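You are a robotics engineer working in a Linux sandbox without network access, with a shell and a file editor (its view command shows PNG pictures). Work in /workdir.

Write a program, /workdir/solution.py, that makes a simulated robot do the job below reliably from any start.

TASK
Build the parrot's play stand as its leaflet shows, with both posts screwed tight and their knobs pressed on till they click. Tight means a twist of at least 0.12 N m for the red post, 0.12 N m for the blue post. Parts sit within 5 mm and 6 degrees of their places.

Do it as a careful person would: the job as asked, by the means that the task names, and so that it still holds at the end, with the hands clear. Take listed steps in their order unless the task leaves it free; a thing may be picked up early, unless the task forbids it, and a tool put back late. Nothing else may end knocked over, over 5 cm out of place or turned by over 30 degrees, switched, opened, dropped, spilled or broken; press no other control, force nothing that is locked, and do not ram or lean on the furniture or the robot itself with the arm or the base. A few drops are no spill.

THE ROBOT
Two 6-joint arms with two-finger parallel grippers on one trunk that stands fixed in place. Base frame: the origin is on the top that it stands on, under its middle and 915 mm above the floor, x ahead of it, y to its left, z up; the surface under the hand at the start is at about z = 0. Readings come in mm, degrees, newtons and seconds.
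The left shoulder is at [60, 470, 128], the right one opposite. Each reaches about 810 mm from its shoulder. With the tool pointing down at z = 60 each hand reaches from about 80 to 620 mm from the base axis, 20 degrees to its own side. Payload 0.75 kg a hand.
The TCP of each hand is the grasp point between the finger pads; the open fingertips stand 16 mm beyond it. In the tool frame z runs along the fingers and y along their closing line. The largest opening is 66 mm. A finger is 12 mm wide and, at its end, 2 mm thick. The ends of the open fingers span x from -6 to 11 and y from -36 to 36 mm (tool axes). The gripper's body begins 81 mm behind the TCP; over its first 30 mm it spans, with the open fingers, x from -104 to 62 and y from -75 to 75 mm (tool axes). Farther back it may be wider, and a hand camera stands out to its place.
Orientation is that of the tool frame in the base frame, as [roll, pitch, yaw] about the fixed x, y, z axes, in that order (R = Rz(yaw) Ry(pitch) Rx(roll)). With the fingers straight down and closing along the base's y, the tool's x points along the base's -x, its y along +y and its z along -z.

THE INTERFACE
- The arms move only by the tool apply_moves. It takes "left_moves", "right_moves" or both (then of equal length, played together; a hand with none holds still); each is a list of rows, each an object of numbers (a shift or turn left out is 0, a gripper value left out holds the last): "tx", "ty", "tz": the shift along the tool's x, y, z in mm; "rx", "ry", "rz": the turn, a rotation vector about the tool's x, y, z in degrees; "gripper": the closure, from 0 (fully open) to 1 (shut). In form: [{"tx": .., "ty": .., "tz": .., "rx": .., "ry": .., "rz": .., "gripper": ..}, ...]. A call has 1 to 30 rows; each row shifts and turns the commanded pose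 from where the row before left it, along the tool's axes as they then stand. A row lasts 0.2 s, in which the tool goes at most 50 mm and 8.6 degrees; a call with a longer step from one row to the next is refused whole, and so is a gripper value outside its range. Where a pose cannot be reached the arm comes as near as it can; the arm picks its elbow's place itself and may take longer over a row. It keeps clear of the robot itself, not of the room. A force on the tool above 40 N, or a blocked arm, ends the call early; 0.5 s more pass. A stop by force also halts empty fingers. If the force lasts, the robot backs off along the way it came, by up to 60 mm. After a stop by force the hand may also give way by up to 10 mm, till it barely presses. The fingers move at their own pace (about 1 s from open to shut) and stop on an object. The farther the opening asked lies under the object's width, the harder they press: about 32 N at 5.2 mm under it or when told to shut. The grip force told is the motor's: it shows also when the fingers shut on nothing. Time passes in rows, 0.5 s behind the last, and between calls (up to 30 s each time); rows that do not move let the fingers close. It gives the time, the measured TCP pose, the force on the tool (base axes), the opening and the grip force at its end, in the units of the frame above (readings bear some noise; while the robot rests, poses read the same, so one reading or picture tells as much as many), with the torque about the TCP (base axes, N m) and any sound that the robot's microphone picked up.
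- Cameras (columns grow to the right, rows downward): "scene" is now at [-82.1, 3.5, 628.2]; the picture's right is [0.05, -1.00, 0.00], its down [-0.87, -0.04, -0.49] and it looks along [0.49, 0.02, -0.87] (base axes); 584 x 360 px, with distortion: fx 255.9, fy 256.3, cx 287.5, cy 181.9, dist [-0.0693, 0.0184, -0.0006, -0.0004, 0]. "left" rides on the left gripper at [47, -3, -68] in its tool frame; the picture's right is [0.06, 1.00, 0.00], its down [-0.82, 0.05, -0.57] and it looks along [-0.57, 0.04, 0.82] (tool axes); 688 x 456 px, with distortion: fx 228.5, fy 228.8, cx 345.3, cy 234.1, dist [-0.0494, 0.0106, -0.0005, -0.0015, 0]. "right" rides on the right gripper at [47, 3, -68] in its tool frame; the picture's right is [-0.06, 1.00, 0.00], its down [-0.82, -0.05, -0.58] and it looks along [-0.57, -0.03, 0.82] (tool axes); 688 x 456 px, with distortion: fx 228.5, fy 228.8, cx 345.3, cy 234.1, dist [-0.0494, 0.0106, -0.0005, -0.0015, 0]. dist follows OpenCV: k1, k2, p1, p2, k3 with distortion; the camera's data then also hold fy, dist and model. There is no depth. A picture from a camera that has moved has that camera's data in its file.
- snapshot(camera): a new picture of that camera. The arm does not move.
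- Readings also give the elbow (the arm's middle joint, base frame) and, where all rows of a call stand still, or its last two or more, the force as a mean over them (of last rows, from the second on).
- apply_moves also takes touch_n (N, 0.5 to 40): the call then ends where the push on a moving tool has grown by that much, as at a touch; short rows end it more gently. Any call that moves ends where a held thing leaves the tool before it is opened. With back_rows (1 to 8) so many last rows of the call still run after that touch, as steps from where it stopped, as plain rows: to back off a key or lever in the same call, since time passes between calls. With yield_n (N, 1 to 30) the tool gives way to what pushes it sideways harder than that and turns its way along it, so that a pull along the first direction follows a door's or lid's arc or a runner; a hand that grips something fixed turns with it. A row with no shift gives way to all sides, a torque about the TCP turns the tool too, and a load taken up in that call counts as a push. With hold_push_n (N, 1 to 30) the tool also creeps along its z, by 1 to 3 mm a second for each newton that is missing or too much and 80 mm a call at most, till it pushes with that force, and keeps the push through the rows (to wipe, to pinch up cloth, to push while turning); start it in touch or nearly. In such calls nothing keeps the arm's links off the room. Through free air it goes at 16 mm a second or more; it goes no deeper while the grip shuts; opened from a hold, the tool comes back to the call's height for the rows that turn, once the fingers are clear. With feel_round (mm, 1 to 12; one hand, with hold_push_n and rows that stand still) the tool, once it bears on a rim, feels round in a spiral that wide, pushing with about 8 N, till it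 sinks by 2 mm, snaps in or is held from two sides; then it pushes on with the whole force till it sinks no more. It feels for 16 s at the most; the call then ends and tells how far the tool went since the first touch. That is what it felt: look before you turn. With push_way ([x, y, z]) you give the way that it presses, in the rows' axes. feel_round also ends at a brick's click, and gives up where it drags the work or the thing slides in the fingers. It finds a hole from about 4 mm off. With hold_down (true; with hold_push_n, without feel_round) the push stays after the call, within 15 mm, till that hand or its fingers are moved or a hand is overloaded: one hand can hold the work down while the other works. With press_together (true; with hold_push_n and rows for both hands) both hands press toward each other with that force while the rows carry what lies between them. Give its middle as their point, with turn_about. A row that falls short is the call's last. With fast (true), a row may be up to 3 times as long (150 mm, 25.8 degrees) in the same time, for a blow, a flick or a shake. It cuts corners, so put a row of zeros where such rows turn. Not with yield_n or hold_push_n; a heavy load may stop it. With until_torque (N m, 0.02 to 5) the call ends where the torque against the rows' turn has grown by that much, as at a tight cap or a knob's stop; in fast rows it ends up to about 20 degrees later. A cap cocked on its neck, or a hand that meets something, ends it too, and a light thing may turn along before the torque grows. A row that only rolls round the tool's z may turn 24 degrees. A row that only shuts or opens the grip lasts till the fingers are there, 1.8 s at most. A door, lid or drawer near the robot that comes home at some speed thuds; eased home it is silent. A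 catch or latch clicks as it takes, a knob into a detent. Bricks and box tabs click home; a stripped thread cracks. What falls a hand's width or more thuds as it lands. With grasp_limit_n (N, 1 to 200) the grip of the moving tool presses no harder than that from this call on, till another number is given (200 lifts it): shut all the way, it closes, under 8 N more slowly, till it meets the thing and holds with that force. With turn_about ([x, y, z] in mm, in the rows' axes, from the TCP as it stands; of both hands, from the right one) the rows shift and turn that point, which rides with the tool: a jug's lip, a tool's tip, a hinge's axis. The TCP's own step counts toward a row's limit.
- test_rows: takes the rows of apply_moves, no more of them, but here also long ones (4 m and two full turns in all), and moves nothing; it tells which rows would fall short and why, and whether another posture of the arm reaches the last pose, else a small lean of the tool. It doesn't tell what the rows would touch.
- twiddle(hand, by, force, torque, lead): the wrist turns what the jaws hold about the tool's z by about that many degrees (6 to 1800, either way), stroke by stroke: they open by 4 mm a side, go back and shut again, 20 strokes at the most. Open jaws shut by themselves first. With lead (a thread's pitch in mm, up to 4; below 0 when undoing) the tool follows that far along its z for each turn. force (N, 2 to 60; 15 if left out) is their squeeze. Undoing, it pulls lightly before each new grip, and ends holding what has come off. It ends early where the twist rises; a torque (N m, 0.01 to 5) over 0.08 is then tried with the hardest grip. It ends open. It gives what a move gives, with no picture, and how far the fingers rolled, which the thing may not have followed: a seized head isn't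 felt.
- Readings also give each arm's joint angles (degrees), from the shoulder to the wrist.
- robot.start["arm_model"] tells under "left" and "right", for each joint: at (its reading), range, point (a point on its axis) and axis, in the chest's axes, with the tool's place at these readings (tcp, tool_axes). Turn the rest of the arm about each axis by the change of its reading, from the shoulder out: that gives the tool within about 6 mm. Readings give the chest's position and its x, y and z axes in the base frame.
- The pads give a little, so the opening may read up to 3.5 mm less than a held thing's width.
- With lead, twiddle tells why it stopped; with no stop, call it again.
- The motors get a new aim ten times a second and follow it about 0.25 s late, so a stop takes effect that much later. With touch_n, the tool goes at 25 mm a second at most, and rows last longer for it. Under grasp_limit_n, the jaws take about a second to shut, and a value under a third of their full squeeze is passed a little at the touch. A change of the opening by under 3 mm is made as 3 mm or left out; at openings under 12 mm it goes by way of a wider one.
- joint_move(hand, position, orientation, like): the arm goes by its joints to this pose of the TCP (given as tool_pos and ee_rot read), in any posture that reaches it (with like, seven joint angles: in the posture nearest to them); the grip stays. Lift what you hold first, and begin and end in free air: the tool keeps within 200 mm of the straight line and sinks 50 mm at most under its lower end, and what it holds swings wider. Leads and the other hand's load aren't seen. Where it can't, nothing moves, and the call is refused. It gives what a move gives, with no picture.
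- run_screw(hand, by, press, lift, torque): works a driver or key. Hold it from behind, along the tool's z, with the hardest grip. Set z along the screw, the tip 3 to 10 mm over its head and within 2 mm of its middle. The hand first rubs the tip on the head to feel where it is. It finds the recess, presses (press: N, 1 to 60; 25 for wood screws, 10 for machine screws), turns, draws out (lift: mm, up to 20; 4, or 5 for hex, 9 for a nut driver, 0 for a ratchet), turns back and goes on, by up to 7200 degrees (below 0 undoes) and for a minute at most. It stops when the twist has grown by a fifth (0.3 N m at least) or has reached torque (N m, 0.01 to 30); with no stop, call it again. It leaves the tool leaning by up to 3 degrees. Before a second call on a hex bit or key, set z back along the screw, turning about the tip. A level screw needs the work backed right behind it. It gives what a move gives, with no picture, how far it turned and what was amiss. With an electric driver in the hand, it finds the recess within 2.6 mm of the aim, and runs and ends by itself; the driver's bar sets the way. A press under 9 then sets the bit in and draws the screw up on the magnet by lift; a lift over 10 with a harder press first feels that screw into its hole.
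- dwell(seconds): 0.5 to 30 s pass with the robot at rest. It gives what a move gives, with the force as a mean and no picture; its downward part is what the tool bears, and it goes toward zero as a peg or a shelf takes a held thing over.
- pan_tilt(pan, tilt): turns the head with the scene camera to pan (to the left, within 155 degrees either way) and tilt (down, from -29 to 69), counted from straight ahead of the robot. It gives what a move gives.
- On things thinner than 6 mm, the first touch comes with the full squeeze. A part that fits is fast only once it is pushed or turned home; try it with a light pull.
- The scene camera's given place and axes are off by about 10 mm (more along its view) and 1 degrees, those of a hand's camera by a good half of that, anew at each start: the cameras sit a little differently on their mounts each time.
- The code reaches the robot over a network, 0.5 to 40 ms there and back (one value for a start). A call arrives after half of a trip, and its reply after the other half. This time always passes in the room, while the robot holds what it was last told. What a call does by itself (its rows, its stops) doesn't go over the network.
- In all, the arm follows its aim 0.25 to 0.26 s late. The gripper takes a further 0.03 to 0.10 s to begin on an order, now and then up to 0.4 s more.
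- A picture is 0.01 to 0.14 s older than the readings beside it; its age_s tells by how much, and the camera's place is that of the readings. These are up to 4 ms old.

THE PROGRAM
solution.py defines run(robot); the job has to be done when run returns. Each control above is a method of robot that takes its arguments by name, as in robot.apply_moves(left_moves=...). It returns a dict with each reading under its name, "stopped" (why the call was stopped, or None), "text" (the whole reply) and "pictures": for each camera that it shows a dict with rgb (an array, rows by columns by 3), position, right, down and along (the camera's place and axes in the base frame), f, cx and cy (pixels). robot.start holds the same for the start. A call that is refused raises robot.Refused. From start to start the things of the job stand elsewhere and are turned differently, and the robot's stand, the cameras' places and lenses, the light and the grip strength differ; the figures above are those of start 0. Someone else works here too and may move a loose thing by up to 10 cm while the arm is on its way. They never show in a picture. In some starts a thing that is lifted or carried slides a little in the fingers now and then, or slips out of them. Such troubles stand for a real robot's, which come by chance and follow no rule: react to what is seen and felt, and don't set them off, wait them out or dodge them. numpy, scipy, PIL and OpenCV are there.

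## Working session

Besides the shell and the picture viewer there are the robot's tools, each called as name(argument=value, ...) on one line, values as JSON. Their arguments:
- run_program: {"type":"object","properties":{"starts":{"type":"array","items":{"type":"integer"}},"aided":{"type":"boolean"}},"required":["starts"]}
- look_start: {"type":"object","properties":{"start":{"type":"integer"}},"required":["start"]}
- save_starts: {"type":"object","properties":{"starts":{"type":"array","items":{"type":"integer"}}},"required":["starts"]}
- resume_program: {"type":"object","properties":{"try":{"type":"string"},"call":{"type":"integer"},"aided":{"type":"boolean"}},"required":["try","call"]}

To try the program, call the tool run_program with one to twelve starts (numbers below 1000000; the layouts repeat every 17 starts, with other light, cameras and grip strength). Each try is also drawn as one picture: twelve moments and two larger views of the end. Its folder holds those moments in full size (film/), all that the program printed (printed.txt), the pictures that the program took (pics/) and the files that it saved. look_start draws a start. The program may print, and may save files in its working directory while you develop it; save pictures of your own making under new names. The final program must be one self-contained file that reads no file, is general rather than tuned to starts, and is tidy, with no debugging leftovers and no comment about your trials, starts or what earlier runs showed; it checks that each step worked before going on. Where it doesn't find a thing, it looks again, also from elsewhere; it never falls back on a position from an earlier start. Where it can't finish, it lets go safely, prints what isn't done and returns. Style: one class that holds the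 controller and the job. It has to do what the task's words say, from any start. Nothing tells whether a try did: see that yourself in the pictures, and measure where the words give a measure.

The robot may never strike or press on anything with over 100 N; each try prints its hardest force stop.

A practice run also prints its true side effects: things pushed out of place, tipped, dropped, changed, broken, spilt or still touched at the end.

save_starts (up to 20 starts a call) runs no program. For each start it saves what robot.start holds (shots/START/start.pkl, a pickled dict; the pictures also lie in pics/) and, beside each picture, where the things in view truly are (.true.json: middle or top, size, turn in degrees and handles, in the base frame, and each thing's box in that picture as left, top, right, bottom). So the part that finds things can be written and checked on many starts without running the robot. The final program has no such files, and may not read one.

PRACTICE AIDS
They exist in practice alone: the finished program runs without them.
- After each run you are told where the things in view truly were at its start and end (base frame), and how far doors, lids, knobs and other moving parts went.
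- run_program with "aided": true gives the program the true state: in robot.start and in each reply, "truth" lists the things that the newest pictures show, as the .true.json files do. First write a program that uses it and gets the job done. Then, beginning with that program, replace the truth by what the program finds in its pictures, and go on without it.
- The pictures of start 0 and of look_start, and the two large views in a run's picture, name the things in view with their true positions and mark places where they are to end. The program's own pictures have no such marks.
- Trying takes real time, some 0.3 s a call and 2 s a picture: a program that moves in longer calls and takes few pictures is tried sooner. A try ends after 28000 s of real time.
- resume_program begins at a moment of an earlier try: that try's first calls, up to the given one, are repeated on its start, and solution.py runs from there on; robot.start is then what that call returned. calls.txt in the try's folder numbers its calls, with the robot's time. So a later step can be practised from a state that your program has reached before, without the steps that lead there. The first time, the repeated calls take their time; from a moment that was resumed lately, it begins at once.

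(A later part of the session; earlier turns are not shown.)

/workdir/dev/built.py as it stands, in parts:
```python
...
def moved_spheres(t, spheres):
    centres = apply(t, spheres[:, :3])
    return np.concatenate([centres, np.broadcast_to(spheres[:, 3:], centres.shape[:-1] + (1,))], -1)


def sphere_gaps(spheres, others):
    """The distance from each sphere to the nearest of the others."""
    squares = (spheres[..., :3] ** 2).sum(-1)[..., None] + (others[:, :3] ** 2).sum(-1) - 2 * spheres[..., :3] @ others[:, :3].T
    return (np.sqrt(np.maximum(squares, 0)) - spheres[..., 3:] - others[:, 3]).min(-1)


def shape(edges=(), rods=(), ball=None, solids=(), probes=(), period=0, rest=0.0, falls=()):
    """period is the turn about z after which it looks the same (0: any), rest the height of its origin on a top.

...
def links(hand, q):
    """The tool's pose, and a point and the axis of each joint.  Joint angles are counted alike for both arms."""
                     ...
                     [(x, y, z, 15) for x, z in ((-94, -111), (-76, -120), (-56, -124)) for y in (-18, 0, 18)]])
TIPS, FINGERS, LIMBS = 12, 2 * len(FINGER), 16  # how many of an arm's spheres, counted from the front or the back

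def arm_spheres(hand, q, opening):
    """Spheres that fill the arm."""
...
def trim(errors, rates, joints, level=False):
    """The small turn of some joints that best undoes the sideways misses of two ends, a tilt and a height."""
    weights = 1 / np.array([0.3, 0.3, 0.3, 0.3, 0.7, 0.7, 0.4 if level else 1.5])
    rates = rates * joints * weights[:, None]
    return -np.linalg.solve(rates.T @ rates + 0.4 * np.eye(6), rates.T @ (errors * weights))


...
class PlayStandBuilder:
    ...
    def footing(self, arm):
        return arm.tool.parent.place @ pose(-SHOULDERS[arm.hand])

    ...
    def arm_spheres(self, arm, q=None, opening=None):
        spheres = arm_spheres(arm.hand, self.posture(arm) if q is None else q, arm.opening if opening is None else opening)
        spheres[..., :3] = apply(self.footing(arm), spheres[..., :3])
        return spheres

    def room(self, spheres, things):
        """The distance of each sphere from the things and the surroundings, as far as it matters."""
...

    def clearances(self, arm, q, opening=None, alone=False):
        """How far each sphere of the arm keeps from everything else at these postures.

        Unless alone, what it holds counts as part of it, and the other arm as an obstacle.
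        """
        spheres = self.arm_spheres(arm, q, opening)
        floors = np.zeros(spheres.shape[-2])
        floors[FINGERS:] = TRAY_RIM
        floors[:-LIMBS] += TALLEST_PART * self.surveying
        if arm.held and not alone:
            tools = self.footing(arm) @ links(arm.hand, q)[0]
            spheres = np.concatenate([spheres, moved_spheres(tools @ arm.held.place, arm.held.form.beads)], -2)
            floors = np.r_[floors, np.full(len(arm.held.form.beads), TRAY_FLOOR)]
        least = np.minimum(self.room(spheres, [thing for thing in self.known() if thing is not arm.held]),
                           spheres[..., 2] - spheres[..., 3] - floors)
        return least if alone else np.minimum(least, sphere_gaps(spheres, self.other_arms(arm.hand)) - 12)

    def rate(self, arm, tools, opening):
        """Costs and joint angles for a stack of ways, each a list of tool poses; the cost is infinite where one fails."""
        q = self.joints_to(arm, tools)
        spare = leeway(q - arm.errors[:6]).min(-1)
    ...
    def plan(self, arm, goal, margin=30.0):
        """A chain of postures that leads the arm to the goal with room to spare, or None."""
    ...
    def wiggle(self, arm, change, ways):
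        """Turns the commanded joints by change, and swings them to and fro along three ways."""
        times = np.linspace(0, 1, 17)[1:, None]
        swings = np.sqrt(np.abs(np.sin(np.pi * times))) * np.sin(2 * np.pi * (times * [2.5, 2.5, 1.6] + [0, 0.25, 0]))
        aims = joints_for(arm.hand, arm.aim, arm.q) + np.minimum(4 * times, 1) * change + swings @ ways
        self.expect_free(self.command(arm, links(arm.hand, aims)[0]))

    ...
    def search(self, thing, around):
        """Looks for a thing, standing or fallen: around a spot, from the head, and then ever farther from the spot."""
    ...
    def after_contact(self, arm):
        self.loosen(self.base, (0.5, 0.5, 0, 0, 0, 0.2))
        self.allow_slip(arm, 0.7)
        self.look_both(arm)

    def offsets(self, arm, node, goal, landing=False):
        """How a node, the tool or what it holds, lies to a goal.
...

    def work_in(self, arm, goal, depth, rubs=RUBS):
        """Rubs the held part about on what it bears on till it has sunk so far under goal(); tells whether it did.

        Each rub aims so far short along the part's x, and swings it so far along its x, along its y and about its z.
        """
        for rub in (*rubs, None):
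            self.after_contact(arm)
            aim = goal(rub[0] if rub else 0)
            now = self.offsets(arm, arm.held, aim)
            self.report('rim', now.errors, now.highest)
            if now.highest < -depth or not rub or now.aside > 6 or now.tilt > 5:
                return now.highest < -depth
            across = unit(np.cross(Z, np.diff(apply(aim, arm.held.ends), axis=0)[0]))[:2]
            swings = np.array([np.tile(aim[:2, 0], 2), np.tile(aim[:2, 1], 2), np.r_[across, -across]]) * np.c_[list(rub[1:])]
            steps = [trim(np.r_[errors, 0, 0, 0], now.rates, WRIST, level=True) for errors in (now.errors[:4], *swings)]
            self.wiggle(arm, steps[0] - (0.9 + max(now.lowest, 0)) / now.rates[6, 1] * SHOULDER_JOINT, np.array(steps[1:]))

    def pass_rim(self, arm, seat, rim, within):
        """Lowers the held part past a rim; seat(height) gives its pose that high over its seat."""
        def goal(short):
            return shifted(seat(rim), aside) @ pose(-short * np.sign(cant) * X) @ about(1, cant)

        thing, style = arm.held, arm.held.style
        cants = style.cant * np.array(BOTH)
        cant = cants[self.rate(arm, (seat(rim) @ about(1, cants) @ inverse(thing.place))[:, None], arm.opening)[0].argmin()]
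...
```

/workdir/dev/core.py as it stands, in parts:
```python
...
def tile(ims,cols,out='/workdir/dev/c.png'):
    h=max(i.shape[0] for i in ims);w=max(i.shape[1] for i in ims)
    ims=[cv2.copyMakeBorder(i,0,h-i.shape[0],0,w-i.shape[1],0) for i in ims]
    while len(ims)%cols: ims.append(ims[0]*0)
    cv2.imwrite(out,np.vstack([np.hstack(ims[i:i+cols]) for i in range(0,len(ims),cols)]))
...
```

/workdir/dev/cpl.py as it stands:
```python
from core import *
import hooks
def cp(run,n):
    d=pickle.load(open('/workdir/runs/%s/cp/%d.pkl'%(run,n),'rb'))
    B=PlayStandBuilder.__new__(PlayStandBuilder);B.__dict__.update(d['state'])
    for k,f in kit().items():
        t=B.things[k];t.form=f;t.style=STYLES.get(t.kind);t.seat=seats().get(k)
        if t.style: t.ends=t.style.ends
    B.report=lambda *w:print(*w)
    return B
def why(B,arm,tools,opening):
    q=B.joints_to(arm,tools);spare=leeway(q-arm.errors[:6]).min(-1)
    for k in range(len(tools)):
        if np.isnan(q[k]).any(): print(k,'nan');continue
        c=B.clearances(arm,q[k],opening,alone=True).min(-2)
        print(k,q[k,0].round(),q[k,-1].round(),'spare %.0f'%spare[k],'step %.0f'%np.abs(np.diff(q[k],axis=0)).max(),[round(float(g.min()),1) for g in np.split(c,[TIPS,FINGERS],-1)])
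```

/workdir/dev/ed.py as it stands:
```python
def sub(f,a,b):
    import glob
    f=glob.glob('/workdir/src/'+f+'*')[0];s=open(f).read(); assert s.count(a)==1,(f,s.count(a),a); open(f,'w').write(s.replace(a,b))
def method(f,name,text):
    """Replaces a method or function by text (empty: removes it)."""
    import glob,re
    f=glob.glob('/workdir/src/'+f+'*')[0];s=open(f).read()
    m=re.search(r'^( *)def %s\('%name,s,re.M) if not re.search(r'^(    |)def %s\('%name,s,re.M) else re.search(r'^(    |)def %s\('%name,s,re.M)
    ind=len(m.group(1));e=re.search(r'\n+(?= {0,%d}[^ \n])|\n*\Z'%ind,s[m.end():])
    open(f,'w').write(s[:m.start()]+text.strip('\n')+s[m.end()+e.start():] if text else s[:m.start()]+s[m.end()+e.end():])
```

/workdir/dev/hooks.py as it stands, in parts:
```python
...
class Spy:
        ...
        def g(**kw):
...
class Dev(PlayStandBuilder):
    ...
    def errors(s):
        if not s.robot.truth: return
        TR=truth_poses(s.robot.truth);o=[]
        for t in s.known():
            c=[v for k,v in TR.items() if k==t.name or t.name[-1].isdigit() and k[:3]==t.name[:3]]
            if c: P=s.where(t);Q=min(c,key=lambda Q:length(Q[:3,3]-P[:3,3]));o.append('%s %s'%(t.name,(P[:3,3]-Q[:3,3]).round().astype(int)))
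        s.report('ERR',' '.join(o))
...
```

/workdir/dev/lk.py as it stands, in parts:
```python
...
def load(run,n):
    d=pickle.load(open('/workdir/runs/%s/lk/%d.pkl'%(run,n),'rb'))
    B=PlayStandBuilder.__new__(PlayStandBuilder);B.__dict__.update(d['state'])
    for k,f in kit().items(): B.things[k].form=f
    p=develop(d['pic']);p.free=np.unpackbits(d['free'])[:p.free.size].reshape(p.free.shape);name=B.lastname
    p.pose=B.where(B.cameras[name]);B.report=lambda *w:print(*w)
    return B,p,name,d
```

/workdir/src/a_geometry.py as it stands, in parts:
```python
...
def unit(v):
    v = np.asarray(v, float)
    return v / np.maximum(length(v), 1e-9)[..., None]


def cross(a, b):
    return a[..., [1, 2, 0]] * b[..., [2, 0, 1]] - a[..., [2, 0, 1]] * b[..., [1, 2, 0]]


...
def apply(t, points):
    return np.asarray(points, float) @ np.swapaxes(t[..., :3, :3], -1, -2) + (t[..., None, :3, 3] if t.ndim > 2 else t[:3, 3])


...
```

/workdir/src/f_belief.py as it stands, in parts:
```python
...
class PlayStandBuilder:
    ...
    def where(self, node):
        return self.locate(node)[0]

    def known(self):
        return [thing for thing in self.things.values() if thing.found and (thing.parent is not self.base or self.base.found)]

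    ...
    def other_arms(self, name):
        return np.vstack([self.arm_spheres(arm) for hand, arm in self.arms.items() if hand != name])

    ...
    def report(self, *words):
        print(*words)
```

```bash
cd /workdir && awk '/DONE blue knob/{f=1} /DONE side 1/{f=0} f' runs/048_start51/out.txt | grep -v ' look \| miss \|TEXT\|scene' | cut -c1-130 | head -75; echo; awk '/DONE side 1/{f=1} /DONE side 2/{f=0} f' runs/048_start46/out.txt | grep -v ' look \| miss \|TEXT\|scene' | cut -c1-130 | head -40
```

```text
 418   558 CHECKPOINT DONE blue knob real 1043
 419   558 way side 1 1.78 right [ 0.  14.5 85. ]
 422   565 at hand 0.79 128.16
 425   569 gripped side 1 7.0 29.0
 427   571 in hand [-0.72 -0.44 -0.81  0.52  0.79  0.32]
 430   585 slid [ 0.   -0.12  0.26  0.09  0.36  0.18] 0.6 50.23
 430   585 CHECKPOINT hover real 1095
 434   591   aim [-1.16 -5.26 -0.57 -5.17  0.7  -9.58 13.83] 5.39
 437   594   aim [ 0.53  0.49  0.5   0.48  0.37 -0.3   7.03] 0.72
 440   596 rim [ 0.1   0.47  0.44  0.51 -0.36  0.25  0.2 ] 0.6
 443   600 rim [-2.83 -0.02 -2.5   0.02 -0.61  0.49  0.13] 0.81
 446   604 rim [-1.45  0.14 -1.19  0.18 -0.84  0.89 -0.44] 0.45
 449   609 rim [-0.26 -0.01 -0.1   0.01 -0.87  0.51 -2.28] -1.29
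 452   610   aim [ 1.73 -0.48  2.13 -0.42 -0.59  0.22  7.04] 2.17
 455   612   aim [ 0.49 -0.06  0.91 -0.01 -0.34  0.45  8.  ] 0.91
 458   614 rim [ 0.76  0.28  0.52  0.25 -0.58  1.17 -0.13] 0.41
 461   618 rim [-1.98  0.21 -2.1   0.21 -1.14  1.6  -0.1 ] 1.05
 464   623 rim [-1.49  0.62 -1.93  0.57 -0.93  1.89 -0.06] 0.81
 467   627 rim [-0.23  0.   -0.11  0.03 -1.02  1.52 -2.15] -1.13
 470   629   aim [ 1.87  1.19  2.3   1.28 -1.13  1.19  7.07] 2.63
 473   630   aim [0.75 0.26 0.59 0.24 0.08 0.09 5.14] 0.8
 476   632 rim [-0.48  0.42 -0.07  0.47  0.05  0.49  1.23] 1.37
 479   636 rim [-4.    0.52 -3.05  0.64 -0.48  0.92  0.07] 0.53
 482   641 rim [-3.11  0.24 -1.91  0.4  -0.94  0.77 -0.13] 0.89
 485   645 rim [-0.03  0.46 -0.19  0.47 -1.29  0.26 -2.5 ] -0.98
 488   647   aim [ 1.13 -0.99  1.54 -0.93 -0.45  0.05  9.  ] 1.8
 491   648   aim [-0.34 -0.6   0.24 -0.52 -0.63  0.63  3.15] 0.68
 494   650 rim [ 0.03  0.22  0.27  0.25 -0.46  0.93  0.07] 0.5
 497   655 rim [-2.43  0.22 -1.92  0.29 -0.9   1.22 -0.01] 0.92
 500   659 rim [-1.06  0.24 -0.9   0.28 -1.02  1.08 -2.25] -1.16
 503   663 rim [-0.83  0.18 -0.65  0.21 -0.94  1.05 -2.25] -1.25
 506   665   aim [ 3.59  2.4   4.29  2.5  -0.53  0.59 12.45] 4.96
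 509   666   aim [-0.68  1.31  0.16  1.46 -1.42  2.05  5.65] 1.48
 512   668   aim [ 1.55 -0.43  1.65 -0.43  0.12 -0.18  5.75] 1.7
 515   670   aim [-0.59 -1.82 -0.32 -1.79 -0.21  0.25  5.18] 1.92
 518   672   aim [0.15 2.65 0.24 2.66 0.71 0.1  6.43] 2.67
 521   673   aim [ 1.08 -0.99  0.92 -1.   -0.3  -0.25  6.2 ] 1.47
 524   675 rim [-0.49  0.82  0.18  0.9  -0.64  0.2   0.59] 1.34
 527   679 rim [-3.19  0.38 -2.22  0.5  -0.89  0.47  0.55] 1.56
 530   684 rim [-0.91  0.83 -1.49  0.78 -1.1   0.44  0.08] 1.36
 533   688 rim [-0.86  0.89  0.18  1.02 -0.79  0.37 -0.05] 0.86
 536   689   aim [ 0.35  0.66  1.35  0.79 -0.32  0.1  10.45] 1.56
 539   691 rim [ 0.27  0.11  1.64  0.32 -1.56  0.73  1.  ] 2.78
 542   695 rim [-1.54 -1.12 -2.09 -1.12 -1.99  0.96  0.1 ] 2.39
 545   700 rim [-1.14 -1.52 -1.2  -1.42 -2.49  1.18 -0.17] 2.68
 548   704 rim [-0.96 -1.35 -1.04 -1.26 -2.48  1.27 -0.25] 2.58
 551   706   aim [ 3.12 -1.76  3.46 -1.62 -1.56  0.88 12.93] 3.82
 554   707   aim [ 0.25 -0.29  0.97 -0.22  0.12 -0.08  7.13] 1.0
 557   709 rim [-0.07  0.66  0.68  0.74 -0.2   0.29  0.72] 0.93
 560   713 rim [-2.91  0.25 -2.14  0.34 -0.38  0.38  0.75] 1.15
 563   718 rim [-2.2   0.15 -1.93  0.19 -0.64  0.46  0.25] 0.97
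 566   722 rim [-3.7   0.38 -1.57  0.66  0.55  2.47  0.26] 1.29
 569   724 TROUBLE the side 1 does not go in
 569   724 CHECKPOINT trouble real 1544
 576   750 slid [-0.88 -0.44  0.14  0.3  -0.26  0.52] 0.64 73.06
 576   750 CHECKPOINT hover real 1595
 579   754   aim [-5.05 -3.58 -5.36 -3.59 -1.42  8.95 17.16] 6.45
 582   757   aim [ 1.1  -0.03  0.75 -0.08  0.24  0.1   6.29] 1.1
 585   758 rim [ 0.1   1.03  0.72  1.11  0.11  0.63 -0.21] 0.01
 588   763 rim [ 3.13  1.15  3.5   1.19  0.03  0.47 -0.3 ] -0.19
 591   767 rim [ 2.01  0.84  2.59  0.91  0.01  0.49 -0.38] -0.3
 594   771 rim [ 0.58  0.57  0.16  0.52  0.11  0.94 -3.57] -3.31
 597   774 rim [ 0.04  0.25  0.47  0.3   0.09  0.28 -2.89] -2.74
 601   778 left at [ 0.21  0.39 -0.03  0.02 -0.09  0.  ] 0.97 116.57

 423   548 CHECKPOINT DONE side 1 real 1019
 424   548 way side 2 1.24 right [ 0.   14.59 84.35]
 428   561 at hand 0.94 123.65
 431   565 gripped side 2 7.0 25.9
 433   567 in hand [ 0.95  0.55 -1.65 -0.37  0.09 -0.02]
 435   571 slid [-1.51 -0.26  0.86  0.09 -0.48  0.11] 0.79 113.72
 435   571 CHECKPOINT hover real 1056
 438   576   aim [-0.95 -1.56 -1.54 -1.67  1.3  -9.89 12.97] 2.27
 441   579   aim [-2.52 -0.88 -2.66 -0.91 -0.12  0.04  5.24] 2.81
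 444   580   aim [ 1.36 -0.85  1.17 -0.88 -0.04 -0.65  4.72] 1.61
 447   582   aim [ 0.82 -0.66  0.62 -0.69  0.03 -0.57  4.97] 1.05
 450   584 rim [-1.23  1.85 -0.6   1.95  0.19  0.29  0.4 ] 0.68
 453   588 rim [-3.65  1.68 -2.85  1.81  0.15  0.47  0.32] 0.59
 456   592 rim [-1.96  2.17 -2.63  2.05  0.35  0.54  0.23] 0.76
 459   597 rim [-0.26  2.55 -1.73  2.28  0.6   0.66 -0.19] 0.66
 462   598   aim [ 1.11  1.8  -0.62  1.52  0.4   0.39  7.35] 2.12
 465   600   aim [-0.99  0.35 -0.91  0.37  0.03  0.66  7.71] 1.05
 468   602 rim [ 0.14  0.79  0.49  0.84 -0.55  0.76  0.7 ] 1.21
 471   606 rim [-2.1   1.51 -1.77  1.56 -0.05  0.7  -0.01] 0.07
 474   610 rim [-1.47  2.48  0.09  2.73  0.29  0.23 -0.44] -0.05
 477   615 rim [ 1.16  2.03  0.17  1.86  0.36 -0.28 -0.37] 0.02
 480   616   aim [ 3.36  1.77  2.09  1.56  0.37 -0.14  6.47] 3.8
 483   618   aim [ 0.33  0.5  -0.24  0.41  0.11  0.5   7.28] 0.6
 486   620 rim [ 0.19  0.67 -0.01  0.64 -0.51  1.26  1.14] 1.49
 489   624 rim [-2.08  0.6  -2.63  0.51 -0.51  1.32  1.21] 1.56
 492   628 rim [-2.54  0.62 -1.65  0.76 -0.83  2.26  1.1 ] 1.65
 495   633 rim [-2.83 -0.35 -2.3  -0.27 -1.06  3.26  0.7 ] 1.34
 498   635   aim [-1.37 -3.49 -1.84 -3.59 -0.83  2.03  7.78] 4.03
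 501   637   aim [-0.54 -1.17 -0.15 -1.11 -0.1  -0.03  4.78] 1.29
 504   639 rim [ 0.81  0.12  0.69  0.1  -0.39 -0.19  0.46] 0.97
 507   643 rim [-1.72  0.22 -1.82  0.2  -0.11  0.01  0.23] 0.36
 510   647 rim [-1.68  0.99 -0.4   1.2  -0.15  0.11 -2.42] -2.26
 513   650 rim [ 1.08  1.26  1.16  1.27  0.08 -0.6  -2.04] -2.01
 517   654 left at [ 0.2  -0.02  0.11  0.08 -0.28 -0.15] 0.93 120.1
```

```bash
cd /workdir && cat > dev/rims.py <<'E'
import glob,re,sys,numpy as np
from collections import Counter
for d in sorted(sum([glob.glob('/workdir/runs/%s*'%a) for a in sys.argv[1:]],[])):
    try: L=open(d+'/out.txt').read().split('\n')
    except: continue
    part=None;seq=[];seqs=[]
    for l in L:
        m=re.search(r' way (.*?) [\d.]+ ',l)
        if m: part=m.group(1)
        if ' rim ' in l:
            v=[float(x) for x in re.search(r'\[(.*?)\]',l).group(1).split()];h=float(l.split()[-1]);seq.append((v[6],h))
        elif (' aim ' in l or 'left at' in l or 'TROUBLE' in l) and seq:
            seqs.append((part,seq,'left' if 'left at' in l else 'aim'));seq=[]
    for part,seq,end in seqs:
        s=seq[:-1] if end=='left' else seq
        k=next((i for i,(m,h) in enumerate(s) if h<-2.2),len(s))
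        if any(-2.2<=h<-0.5 for m,h in s[:k]): print(d[14:],part,' '.join('%.1f/%.1f'%x for x in seq),end)
E
python3 dev/rims.py 042 043 045 047 048 | cut -c1-150
```

```text
042_start17 side 0.2/0.2 -0.5/-0.3 -0.7/-0.6 -3.2/-3.1 -2.9/-2.8 left
042_start17 side -0.4/-0.2 -0.6/-0.4 -0.6/-0.4 -0.9/-0.8 aim
042_start17 side -0.5/-0.3 -0.5/-0.3 -0.6/-0.5 -0.9/-0.9 aim
042_start17 rung -2.3/-1.9 -6.0/-5.3 -2.8/-1.8 left
042_start17 cup -1.9/-1.9 -4.8/-4.8 -0.9/-0.9 left
042_start29 yellow ring -1.3/-1.3 -6.5/-6.5 -3.5/-3.5 left
042_start29 green ring -0.9/-0.9 -6.4/-6.4 aim
042_start29 side -0.1/0.4 -0.1/0.6 -2.1/-1.9 -2.2/-1.9 aim
042_start29 rung -2.6/-2.1 -5.6/-5.2 -1.8/-1.7 left
042_start3 yellow ring 0.9/0.9 -1.7/-1.7 -3.3/-3.3 -1.9/-1.9 left
042_start5 yellow ring -1.4/-1.4 -5.6/-5.6 aim
042_start5 red knob -0.2/-0.2 -0.8/-0.8 -0.9/-0.9 -7.6/-7.6 -2.7/-2.7 left
042_start5 blue knob -1.0/-1.0 -5.9/-5.9 -2.8/-2.8 left
042_start5 rung -2.6/-1.6 -4.4/-3.0 -3.1/-2.8 left
042_start5 rung -2.8/-1.9 -5.4/-4.5 -1.9/-1.5 left
042_start7 green ring 0.7/0.7 -1.0/-1.0 -3.0/-3.0 1.5/1.5 -2.1/-2.1 left
042_start7 red knob -0.8/-0.8 -3.6/-3.6 -2.6/-2.6 left
042_start7 blue knob -0.6/-0.6 -3.7/-3.7 -2.7/-2.7 left
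042_start7 rung -3.6/-1.7 -7.1/-4.3 -3.3/-3.2 left
042_start7 rung -3.9/-1.6 -7.7/-3.1 3.8/8.5 aim
042_start7 cup -2.1/-2.1 -4.6/-4.6 -3.8/-3.8 left
043_start18 yellow ring -0.9/-0.9 -5.9/-5.9 -1.6/-1.6 left
043_start20 yellow ring -1.2/-1.2 -5.5/-5.5 -4.8/-4.8 left
043_start20 side -0.2/-0.1 -0.3/-0.1 -0.6/-0.4 -2.7/-2.2 -3.1/-2.8 left
043_start20 rung -2.8/-1.9 -4.7/-3.2 -2.8/-2.5 left
043_start20 rung -3.8/-1.7 -7.0/-4.9 -1.8/-1.8 left
043_start21 yellow ring -2.0/-2.0 -5.0/-5.0 aim
043_start21 perch -3.5/-2.0 -6.2/-4.5 -2.5/-2.4 left
043_start21 blue knob -0.8/-0.8 -7.4/-7.4 -3.1/-3.1 left
043_start21 rung -2.5/-1.8 -4.9/-4.8 -3.3/-3.2 left
043_start21 cup -2.0/-2.0 -3.9/-3.9 -1.0/-1.0 left
043_start23 yellow ring -1.5/-1.5 -7.2/-7.2 aim
043_start23 red knob -2.1/-2.1 -7.8/-7.8 -3.0/-3.0 left
043_start23 side -0.2/-0.2 -0.0/0.0 -0.2/-0.2 -0.6/-0.5 aim
043_start23 rung -3.1/-2.0 -3.9/-2.9 -2.4/-2.2 left
043_start23 rung -3.5/-1.4 -7.1/-4.8 -2.4/-2.3 left
043_start23 cup -0.4/-0.4 -1.4/-1.4 -3.3/-3.3 2.6/2.6 aim
043_start25 blue post -1.6/-1.6 -5.3/-5.3 -2.5/-2.5 left
043_start25 yellow ring -1.8/-1.8 -8.3/-8.3 -4.6/-4.6 left
043_start25 blue knob -0.5/-0.5 -6.1/-6.1 -2.7/-2.7 left
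043_start25 side -0.8/-0.3 -1.2/-1.0 -3.3/-3.2 -3.1/-2.9 left
043_start25 rung -2.6/-1.1 -6.4/-4.8 -3.1/-3.0 left
043_start25 rung -3.8/-1.9 -6.2/-2.9 -1.6/-1.4 left
043_start25 rung -3.7/-1.9 -7.3/-4.8 -2.5/-2.4 left
043_start27 red post -0.8/-0.8 -4.4/-4.4 -3.0/-3.0 left
043_start27 yellow ring -1.2/-1.2 -6.3/-6.3 -1.8/-1.8 left
043_start27 perch -4.3/-1.9 -6.3/-2.8 -3.8/-2.5 left
043_start27 side -0.3/0.0 -0.5/-0.5 -0.9/-0.7 -1.3/-1.3 aim
043_start27 side -0.7/-0.7 -0.5/-0.5 -0.7/-0.7 -0.9/-0.8 aim
043_start27 side -0.7/-0.6 -0.8/-0.8 -0.9/-0.8 -4.0/-3.9 -2.9/-2.6 left
043_start27 rung -3.4/-1.9 -6.0/-3.8 -2.1/-1.8 left
043_start28 yellow ring -2.1/-2.1 -6.6/-6.6 aim
043_start28 yellow ring -1.4/-1.4 -5.2/-5.2 -1.2/-1.2 left
043_start28 blue knob -0.8/-0.8 -5.4/-5.4 -2.9/-2.9 left
043_start6 blue post 0.0/0.0 -0.7/-0.7 -1.2/-1.2 -1.9/-1.9 aim
043_start6 perch -4.1/-1.8 -7.8/-4.2 -2.2/-1.6 left
043_start6 blue knob -0.7/-0.7 -0.9/-0.9 -6.3/-6.3 -2.5/-2.5 left
043_start6 rung -2.5/-1.5 -5.0/-3.6 -3.0/-3.0 left
047_start36 perch -2.1/-1.7 -7.4/-6.2 -2.8/-2.7 left
047_start36 rung -3.1/-1.6 -6.2/-4.5 -2.6/-2.1 left
047_start36 rung -1.2/-1.2 -5.5/-4.5 -3.2/-3.0 left
047_start38 blue post -1.8/-1.8 -3.9/-3.9 -3.0/-3.0 left
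047_start38 green ring -1.9/-1.9 -7.5/-7.5 -1.8/-1.8 left
047_start38 perch -3.9/-2.1 -6.8/-4.1 -2.7/-2.4 left
047_start38 red knob -1.7/-1.7 -5.3/-5.3 -3.4/-3.4 left
048_start42 yellow ring -0.7/-0.7 -6.9/-6.9 -2.9/-2.9 left
048_start42 perch -4.9/-1.0 -7.7/-2.5 -3.0/-2.4 left
048_start42 blue knob -1.0/-1.0 -6.5/-6.5 -2.7/-2.7 left
048_start42 side -0.9/-0.0 -2.3/-1.5 -3.0/-2.8 -2.6/-2.3 left
048_start42 rung -3.6/-1.4 -7.2/-4.3 -3.0/-3.0 left
048_start43 yellow ring -0.9/-0.9 -5.9/-5.9 aim
048_start43 perch -3.4/-2.2 -6.3/-3.6 -3.6/-2.7 left
048_start43 rung -3.3/-1.8 -6.0/-4.0 -3.2/-3.0 left
048_start43 rung -1.7/-1.3 -4.8/-4.2 -3.1/-3.0 left
048_start43 rung -1.4/-0.8 -5.7/-4.1 -1.6/-1.5 left
048_start43 rung -2.3/-2.1 -4.7/-4.4 -2.8/-2.5 left
048_start44 side -0.5/-0.4 -0.5/-0.5 -0.5/-0.5 -3.1/-3.1 -3.3/-3.3 left
048_start44 rung -3.5/-2.1 -6.8/-4.5 -2.5/-2.1 left
048_start44 cup -2.1/-2.1 -4.7/-4.7 -4.4/-4.4 left
048_start45 rung -1.6/-1.1 -4.9/-3.6 -2.8/-2.4 left
048_start45 rung -3.4/-1.4 -6.9/-4.3 -2.0/-1.6 left
048_start45 cup -2.2/-2.2 -5.1/-5.1 -3.8/-3.8 left
048_start46 perch -1.4/-1.2 -7.3/-3.8 -2.9/-2.9 left
048_start46 side 0.3/0.8 -0.6/-0.5 -1.1/-0.7 -3.2/-3.0 -2.7/-2.6 left
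048_start46 rung -3.3/-1.5 -6.0/-4.2 -1.8/-1.4 left
048_start47 perch -4.7/-1.1 -7.6/-2.7 -2.8/-2.6 left
048_start47 side -0.2/-0.2 -0.4/-0.3 -0.6/-0.6 -3.6/-3.6 -3.0/-2.7 left
048_start48 perch -0.7/-0.5 -7.0/-4.0 -2.6/-2.5 left
048_start48 blue knob -0.8/-0.8 -3.9/-3.9 -2.7/-2.7 left
048_start48 side -1.9/-1.8 -1.5/0.5 -2.0/-0.7 -2.7/-2.0 aim
048_start48 rung -3.1/-1.5 -5.8/-3.9 -1.7/-1.5 left
048_start48 cup -0.9/-0.9 -4.1/-4.1 -4.1/-4.1 left
048_start49 yellow ring -1.8/-1.8 -5.4/-5.4 -4.0/-4.0 left
048_start49 rung -3.5/-1.8 -6.6/-3.9 -2.3/-2.3 left
048_start50 red post -1.3/-1.3 -5.5/-5.5 -2.6/-2.6 left
048_start50 yellow ring -1.8/-1.8 -5.4/-5.4 -1.1/-1.1 left
048_start50 perch -3.0/1.1 -7.4/-1.8 -7.9/-2.2 -8.4/-3.2 -3.0/-2.3 left
048_start50 red knob -0.7/-0.7 -6.5/-6.5 -2.9/-2.9 left
048_start50 blue knob -0.7/-0.7 -5.6/-5.6 -2.2/-2.2 left
048_start50 side -1.3/-0.6 -1.5/-0.9 -2.8/-2.6 -3.0/-2.9 left
048_start51 green ring -1.7/-1.7 -7.3/-7.3 aim
048_start51 perch -3.5/-0.3 -6.6/-1.3 -7.6/-3.1 -2.1/-2.0 left
048_start51 side 0.2/0.6 0.1/0.8 -0.4/0.5 -2.3/-1.3 aim
048_start51 side -0.1/0.4 -0.1/1.1 -0.1/0.8 -2.1/-1.1 aim
048_start51 side 1.2/1.4 0.1/0.5 -0.1/0.9 -2.5/-1.0 aim
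048_start51 side 0.1/0.5 -0.0/0.9 -2.2/-1.2 -2.2/-1.2 aim
048_start51 rung -2.4/-1.6 -4.4/-3.6 -0.2/0.2 -2.2/-1.4 left
048_start51 rung -2.8/-2.1 -4.3/-3.5 -1.8/-1.6 left
```

```bash
cd /workdir && awk '$1>=200 && $1<=222' runs/048_start51/out.txt | cut -c1-200; echo; awk '$1>=655 && $1<=690' runs/048_start42/out.txt | cut -c1-200; echo;  awk '$1>=162 && $1<=186' runs/048_start42/out.txt | cut -c1-200
```

```text
 200   295   look left [ 0.09 -0.05  0.14 -0.02  0.01 -0.01] bb:95/311 rp:70/60 bp:88/90
 202   298   look right [-0.3   0.49 -0.15 -0.18 -0.18  0.08] bb:86/58 rp:66/117 yr:72/40
 203   298   look left [-0.53  0.39 -0.24  0.05  0.04  0.01] bb:94/304 rp:64/68 bp:87/45
 205   301   look right [-0.57  0.08 -0.51 -0.12 -0.07  0.09] bb:95/99 rp:59/91 yr:48/40
 206   301   look left [-0.11 -0.01  0.36  0.01  0.01  0.02] bb:93/168 rp:87/58
 208   305   look right [ 0.11 -0.31 -0.27 -0.09 -0.06  0.05] bb:60/75 rp:70/57 yr:55/40 r2:31/31 r3:35/36
 209   305   look left [-0.13  0.09 -0.08 -0.07 -0.01  0.02] bb:87/135 rp:83/76
 209   305 rim [ 5.07 -4.08  5.07 -4.08 -0.57 -0.22 -2.52] -2.52
 212   308   look right [-0.2   0.11 -0.28 -0.12  0.06  0.01] bb:85/108 rp:79/91 yr:43/26
 213   308   look left [ 0.28  0.06 -0.18  0.02 -0.03  0.04] bb:82/144 rp:91/92
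 213   308 left at [ 5.09 -3.32 -1.29 -0.44 -0.38 -0.89] 0.43 26.42
 213   308 TROUBLE the yellow ring has not stayed in its place
 213   308 CHECKPOINT trouble real 479
 219   320   look right [-0.71 -0.76  0.51  0.02 -0.03  0.37] bb:90/402 rp:86/52 bp:53/59 yr:38/36
 221   323   look right [ 0.02 -0.46  0.25 -0.03 -0.02  0.24] bb:91/338 rp:81/112 yr:77/57
 221   323 CHECKPOINT DONE yellow ring real 498
 222   323   look scene [ 0.09 -0.02  0.08  0.    0.01  0.  ] bb:91/291 rp:83/26 bp:86/52 yr:52/24
 222   323 scene bb:91/291 rp:83/26 bp:86/52 rk:100/16 bk:100/16 yr:52/24 gr:100/30 pp:75/97 s1:85/71 s2:85/65 r1:76/42 r2:91/42 r3:94/42 r4:68/42 c1:79/29 c2:72/28
 222   323 way green ring 5.14 left [-6.34  0.   17.63]

 655   886   look right [-0.01 -0.06 -0.06  0.01 -0.01  0.  ] bb:94/143 bp:91/34 gr:84/70 s1:96/50 s2:83/71 r1:66/65 r2:94/69 r3:100/33 c2:89/47
 655   886   aim [-0.48 -1.67 -0.48 -1.67  3.26 -0.41 13.13] 1.73
 657   887   look right [-0.18  0.09 -0.04 -0.02 -0.01  0.05] bb:95/144 bp:92/28 gr:72/68 s1:96/46 s2:78/75 r1:64/77 r2:93/71 c2:91/47
 657   887   aim [-2.01 -2.17 -2.01 -2.17 -0.46  0.09  4.16] 2.95
 659   889   look right [ 0.05  0.31  0.06  0.07 -0.01 -0.  ] bb:95/141 bp:93/29 gr:75/69 s1:94/46 s2:79/69 r1:61/77 r2:91/71 c2:93/47
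 659   889   aim [ 0.16  0.92  0.16  0.92  0.24 -0.41  4.11] 0.93
 661   890   look right [-0.1  -0.16 -0.48 -0.07  0.01  0.  ] bb:94/144 bp:95/22 gr:69/68 s1:93/30 s2:86/66 r1:58/71 r2:98/55 c2:89/47
 661   890 rim [-1.06 -1.95 -1.06 -1.95 -1.52  0.43 -2.88] -2.88
 663   892   look right [ 0.13 -0.12  0.19  0.05  0.   -0.04] bb:95/134 gr:77/68 s1:97/29 s2:82/51 r1:61/66 r2:100/51 c2:66/45
 663   892 rim [-0.55  0.38 -0.55  0.38 -7.75  0.39 -2.46] -2.46
 664   892    TRUTH treat cup [ 208. -193.   43.] -118.0 0
 666   895   look right [-0.36  0.17  0.08 -0.03  0.    0.04] bb:91/187 bp:95/42 gr:85/70 s1:87/67 s2:91/84 r1:84/79 r2:92/76 r3:92/66 c1:96/27 c2:59/69
 666   895 left at [-0.63 -2.13 -1.6  -7.58  0.44  0.09] 0.59 69.0
 666   895 TROUBLE the cup 2 has not stayed in its place
 666   895 CHECKPOINT trouble real 1743
 668   899   look right [-0.04 -0.02  0.69  0.05  0.02  0.01] bb:81/286 rp:85/42 bp:100/33 rk:97/27 bk:93/48 gr:66/46 pp:94/141 s1:83/71 s2:89/75 r1:87/62 r2:81/69 r3:95/70 r4:64/71 c1:91/40 c2:27/62
 670   902   look right [-0.31  0.09 -0.01 -0.04 -0.09 -0.03] bb:82/199 rp:83/57 gr:90/33 pp:92/105 s1:83/105 s2:89/132 r1:96/68 r2:100/69 r3:94/68 r4:92/68 c1:92/34 c2:71/68
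 671   902   look scene [ 0.02 -0.02  0.03  0.    0.    0.  ] bb:70/183 rp:85/30 bp:96/26 rk:87/20 yr:58/25 gr:53/25 pp:85/63 s1:91/52 s2:95/50 r1:91/44 r2:84/44 r3:68/44 r4:93/45 c1:94/30 c2:79/30
 671   902 scene bb:70/183 rp:85/30 bp:96/26 rk:87/20 bk:0/0 yr:58/25 gr:53/25 pp:85/63 s1:91/52 s2:95/50 r1:91/44 r2:84/44 r3:68/44 r4:93/45 c1:94/30 c2:79/30
 671   902 way cup 2 0.45 right [ 2.5  0.  35. ]
 673   904   look right [-0.14 -0.42  0.18  0.07 -0.05 -0.08] bb:90/176 bp:100/22 gr:85/47 s1:93/64 s2:89/74 r1:84/85 r2:93/79 r3:92/51 c1:94/34 c2:57/69
 673   904 at hand 0.58 69.0
 673   904   miss [-1.14  0.4  -1.15  0.38 -0.66  0.12 -0.81] 1.21
 675   906   look right [ 0.14 -0.05 -0.39 -0.02  0.01  0.1 ] bb:86/149 gr:84/38 s1:94/30 s2:93/47 r1:69/78 r2:100/43 c2:42/59
 675   906   miss [-0.08  0.32 -0.11  0.22 -0.14  0.42 -0.25] 0.33
 676   908 gripped cup 2 50.6 26.0
 678   910   look right [-0.31  0.06 -0.07 -0.05 -0.02  0.08] bb:88/116 gr:82/50 s1:94/44 s2:73/65 r1:80/65 r2:92/77 r3:100/36 c1:97/32 c2:89/48
 678   910 in hand [-3.11  0.02 -2.22  0.4  -5.65  0.36]
 680   916   look right [-0.67  0.31 -0.11  0.11 -0.29 -0.03] bb:89/87 gr:70/34 s2:96/80 c2:85/49
 680   916 slid [-0.5   0.52  0.51 -1.15 -0.49 -0.14] 0.86 49.0
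 680   916 CHECKPOINT hover real 1782
 681   916   look right [-0.05 -0.01 -0.07  0.01 -0.02 -0.01] bb:87/89 gr:67/34 s2:94/81 c2:85/49
 681   916   aim [-2.82 -1.82 -2.82 -1.82 -0.22 -2.19 13.29] 3.36
 683   918   look right [ 0.33  0.62  0.43  0.06 -0.08 -0.01] bb:90/93 gr:67/34 s2:98/60 c2:95/49
 683   918   aim [-1.89 -2.41 -1.89 -2.41 -0.03 -0.13  4.65] 3.06
 685   919   look right [-0.24  0.11 -0.08  0.03 -0.01  0.06] bb:78/94 gr:70/34 s2:89/66 c2:97/49
 685   919   aim [-0.22 -1.05 -0.22 -1.05  0.19 -0.74  4.52] 1.07
 687   921   look right [-0.16  0.06  0.12  0.03  0.    0.02] bb:79/89 gr:71/28 s2:97/44 c2:97/48
 687   921 rim [-0.67 -0.54 -0.67 -0.54 -1.01 -0.25 -4.1 ] -4.1
 689   922   look right [ 0.01 -0.2  -0.5  -0.01  0.06 -0.01] bb:82/88 gr:72/22 s2:100/40 c2:87/48
 689   922 rim [-1.38  0.94 -1.38  0.94 -0.18 -0.01 -4.43] -4.43

 162   250 CHECKPOINT DONE blue post real 365
 163   250   look scene [-0.09  0.12 -0.16 -0.01 -0.01 -0.  ] bb:92/294 rp:91/54 bp:87/55
 163   250 scene bb:92/294 rp:91/54 bp:87/55 rk:100/17 bk:100/17 yr:93/23 gr:100/32 pp:78/100 s1:83/75 s2:91/70 r1:85/41 r2:83/41 r3:81/41 r4:58/41 c1:74/31 c2:81/31
 163   250 way yellow ring 5.0 right [-6.34  0.   17.63]
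 167   260   look right [-0.62  1.   -2.39  0.57  0.4   0.06] bb:61/33 rp:94/32 bp:24/80
 167   260 at hand 0.52 58.97
 167   260   cand yellow ring right 0.79 [ 392.64 -496.82    2.5 ] 0.35 64
 167   260   miss [-1.48  2.36 -1.53  2.18  0.81  0.23 -1.1 ] 2.79
 169   261   look right [ 0.07 -0.06  0.01 -0.07 -0.05  0.1 ] bb:70/33 rp:95/33 bp:37/70
 169   261   miss [ 0.28 -0.39  0.29 -0.36 -0.22 -0.26 -0.69] 0.48
 171   263   look right [-0.4   0.21  0.39 -0.05  0.01 -0.06] bb:90/20 rp:95/40 bp:97/55
 171   263   miss [-0.04 -0.66 -0.03 -0.65 -0.27 -0.16  1.96] 0.67
 173   264   look right [ 0.3  -0.14  0.28 -0.03 -0.06 -0.01] rp:96/40 bp:93/54
 173   264   miss [-0.83 -0.14 -0.83 -0.13 -0.02  0.4  -1.4 ] 0.84
 174   266 gripped yellow ring 43.5 25.4
 176   268   look right [-0.07 -0.36 -0.59 -0.01  0.05 -0.04] bb:63/28 yr:88/43
 176   268 in hand [-1.63  0.14  0.04  0.22 -0.4  -0.14]
 176   268 TROUBLE the right arm finds no clear way
 176   268 CHECKPOINT trouble real 396
 181   285   look left [-0.28 -0.44  0.01  0.08 -0.04  0.04] bb:95/408 rp:87/97 bp:93/82
 183   290   look right [-0.68 -0.09 -0.44 -0.06  0.08  0.09] rp:90/65 yr:100/43
 183   290 slid [ 0.26 -0.18 -0.45  0.13  0.18 -0.16] 1.0 43.79
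 183   290 CHECKPOINT hover real 421
 185   294   look right [-0.19 -0.02 -0.24 -0.06  0.04  0.02] rp:81/63 yr:100/43
 186   294   look left [-0.63  0.57 -0.15  0.02  0.   -0.01] bb:95/386 rp:83/147 bp:97/91 yr:83/42
 186   294   aim [-1.04  2.25 -1.04  2.25  0.16  0.34 18.59] 2.48
```

```bash
cd /workdir && grep -l "leant\|hardest press" runs/*/out.txt; cd dev && python3 - <<'E'
from ed import *
method('g','clearances','''
    def clearances(self, arm, q, opening=None, alone=False):
        """How far each sphere of the arm keeps from everything else at these postures, its own foot and limbs included.

        Unless alone, what it holds counts as part of it, and the other arm as an obstacle.
        """
        spheres = self.arm_spheres(arm, q, opening)
        limbs = spheres[..., -LIMBS:, :]
        own = np.concatenate([limbs[..., :LIMBS // 2 + 2, :], limbs[..., :1, :] + FOOT], -2)
        floors, is_limb = np.zeros(spheres.shape[-2]), np.arange(spheres.shape[-2]) >= spheres.shape[-2] - LIMBS
        floors[FINGERS:] = TRAY_RIM
        floors[:-LIMBS] += TALLEST_PART * self.surveying
        if arm.held and not alone:
            tools, count = self.footing(arm) @ links(arm.hand, q)[0], len(arm.held.form.beads)
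            spheres = np.concatenate([spheres, moved_spheres(tools @ arm.held.place, arm.held.form.beads)], -2)
            floors, is_limb = np.r_[floors, np.full(count, TRAY_FLOOR)], np.pad(is_limb, (0, count))
        least = np.min([self.room(spheres, [thing for thing in self.known() if thing is not arm.held]),
                        spheres[..., 2] - spheres[..., 3] - floors, np.where(is_limb, np.inf, sphere_gaps(spheres, own) - 5)], 0)
        return least if alone else np.minimum(least, sphere_gaps(spheres, self.other_arms(arm.hand)) - 12)
''')
method('b','sphere_gaps','''
def sphere_gaps(spheres, others):
    """The distance from each sphere to the nearest of the others."""
    others = np.swapaxes(others, -1, -2)
    centres = others[..., :3, :]
    squares = (spheres[..., :3] ** 2).sum(-1, keepdims=True) + (centres ** 2).sum(-2, keepdims=True) - 2 * spheres[..., :3] @ centres
    return (np.sqrt(np.maximum(squares, 0)) - spheres[..., 3:] - others[..., 3:, :]).min(-1)
''')
sub('e','''TIPS, FINGERS, LIMBS =''','''FOOT = np.array([(0, 0, 0, 27), (0, 0, -128, 67)])  # added to the sphere at the shoulder, these give its housing and its foot
TIPS, FINGERS, LIMBS =''')
method('i','work_in','''
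    def work_in(self, arm, goal, depth, rubs=RUBS):
        """Rubs the held part about on what it bears on till it has sunk so far under goal(); tells whether it did.

        Each rub aims so far short along the part's x, and swings it so far along its x, along its y and about its z.
        A part that has begun to sink is pushed on instead.
        """
        rubs, pushes = list(rubs), 2
        while True:
            self.after_contact(arm)
            now = self.offsets(arm, arm.held, goal(0))
            self.report('rim', now.errors, now.highest)
            sinking = pushes > 0 and now.height < -1.7 and now.highest < -0.6
            if now.highest < -depth or not (rubs or sinking) or now.aside > 7 or now.tilt > 5:
                return now.highest < -depth
            rub, pushes = RUBS[0] if sinking else rubs.pop(0), pushes - sinking
            aim = goal(rub[0])
            now = self.offsets(arm, arm.held, aim)
            across = unit(np.cross(Z, np.diff(apply(aim, arm.held.ends), axis=0)[0]))[:2]
            swings = np.array([np.tile(aim[:2, 0], 2), np.tile(aim[:2, 1], 2), np.r_[across, -across]]) * np.c_[list(rub[1:])]
            steps = [trim(np.r_[errors, 0, 0, 0], now.rates, WRIST, level=True) for errors in (now.errors[:4], *swings)]
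            down = (1.8 if sinking else 0.9) + max(now.lowest, 0)
            self.wiggle(arm, steps[0] - down / now.rates[6, 1] * SHOULDER_JOINT, np.array(steps[1:]))
''')
E
cat > selfgap.py <<'E'
from cpl import *
import glob
B=cp('048_start48',621);arm=B.arms['right']
q=np.array([71,-26,133,-20,113,-123.])+arm.errors[:6]
print('at lean',B.clearances(arm,q).min(), B.clearances(arm,q,alone=True).min())
for d in sorted(glob.glob('/workdir/runs/048*')):
    M=pickle.load(open(d+'/moves.pkl','rb'));g=[]
    for m in M:
        s=arm_spheres(m[0],m[3],66);limbs=s[-LIMBS:];own=np.vstack([limbs[:LIMBS//2+2],limbs[:1]+FOOT])
        g.append((sphere_gaps(s[:-LIMBS],own).min()-5,m[7],m[3].round()))
    print(d[14:],*min(g,key=lambda x:x[0]))
t0=time.time();B.park=lambda a:0;c=B.plan(arm,np.array([-8,-32,100,0,92,0.]));print(c,time.time()-t0)
E
python3 selfgap.py
```

```text
runs/048_start48/out.txt
at lean -74.67124359599558 30.185589543614086
048_start42 50.67036001702772 552 [  8. -14. 149.  -3.  45.   6.]
048_start43 39.96956859184081 536 [ -3. -16. 151.   4.  47.   1.]
048_start44 44.59524092734867 587 [ -4. -15. 150.   0.  46.   1.]
048_start45 58.588522243205546 537 [  5. -12. 146.   3.  46.   1.]
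048_start46 46.17432930006592 562 [ 12. -15. 150.  -1.  45.   4.]
048_start47 40.74410804123232 592 [-64. -21. 150.  -0.  49.  -4.]
048_start48 32.725527917647526 624 [  71.  -26.  133.  -20.  113. -123.]
048_start49 51.43772919817431 571 [-47. -17. 147.   0.  51.  -5.]
048_start50 45.0308233859291 325 [-36. -19. 156.  -7.  25.  17.]
048_start51 54.10808308288628 112 [ 67. -42. 148.   4.  47. -10.]
[array([  64.88,   18.69,   87.69,   -6.77,   84.01, -116.22]), array([ 60.14,  -0.7 ,  99.68,  -2.77,  94.99, -89.69]), array([ -8., -32., 100.,   0.,  92.,   0.]), array([ -8., -32., 100.,   0.,  92.,   0.])] 1.7070229053497314
```

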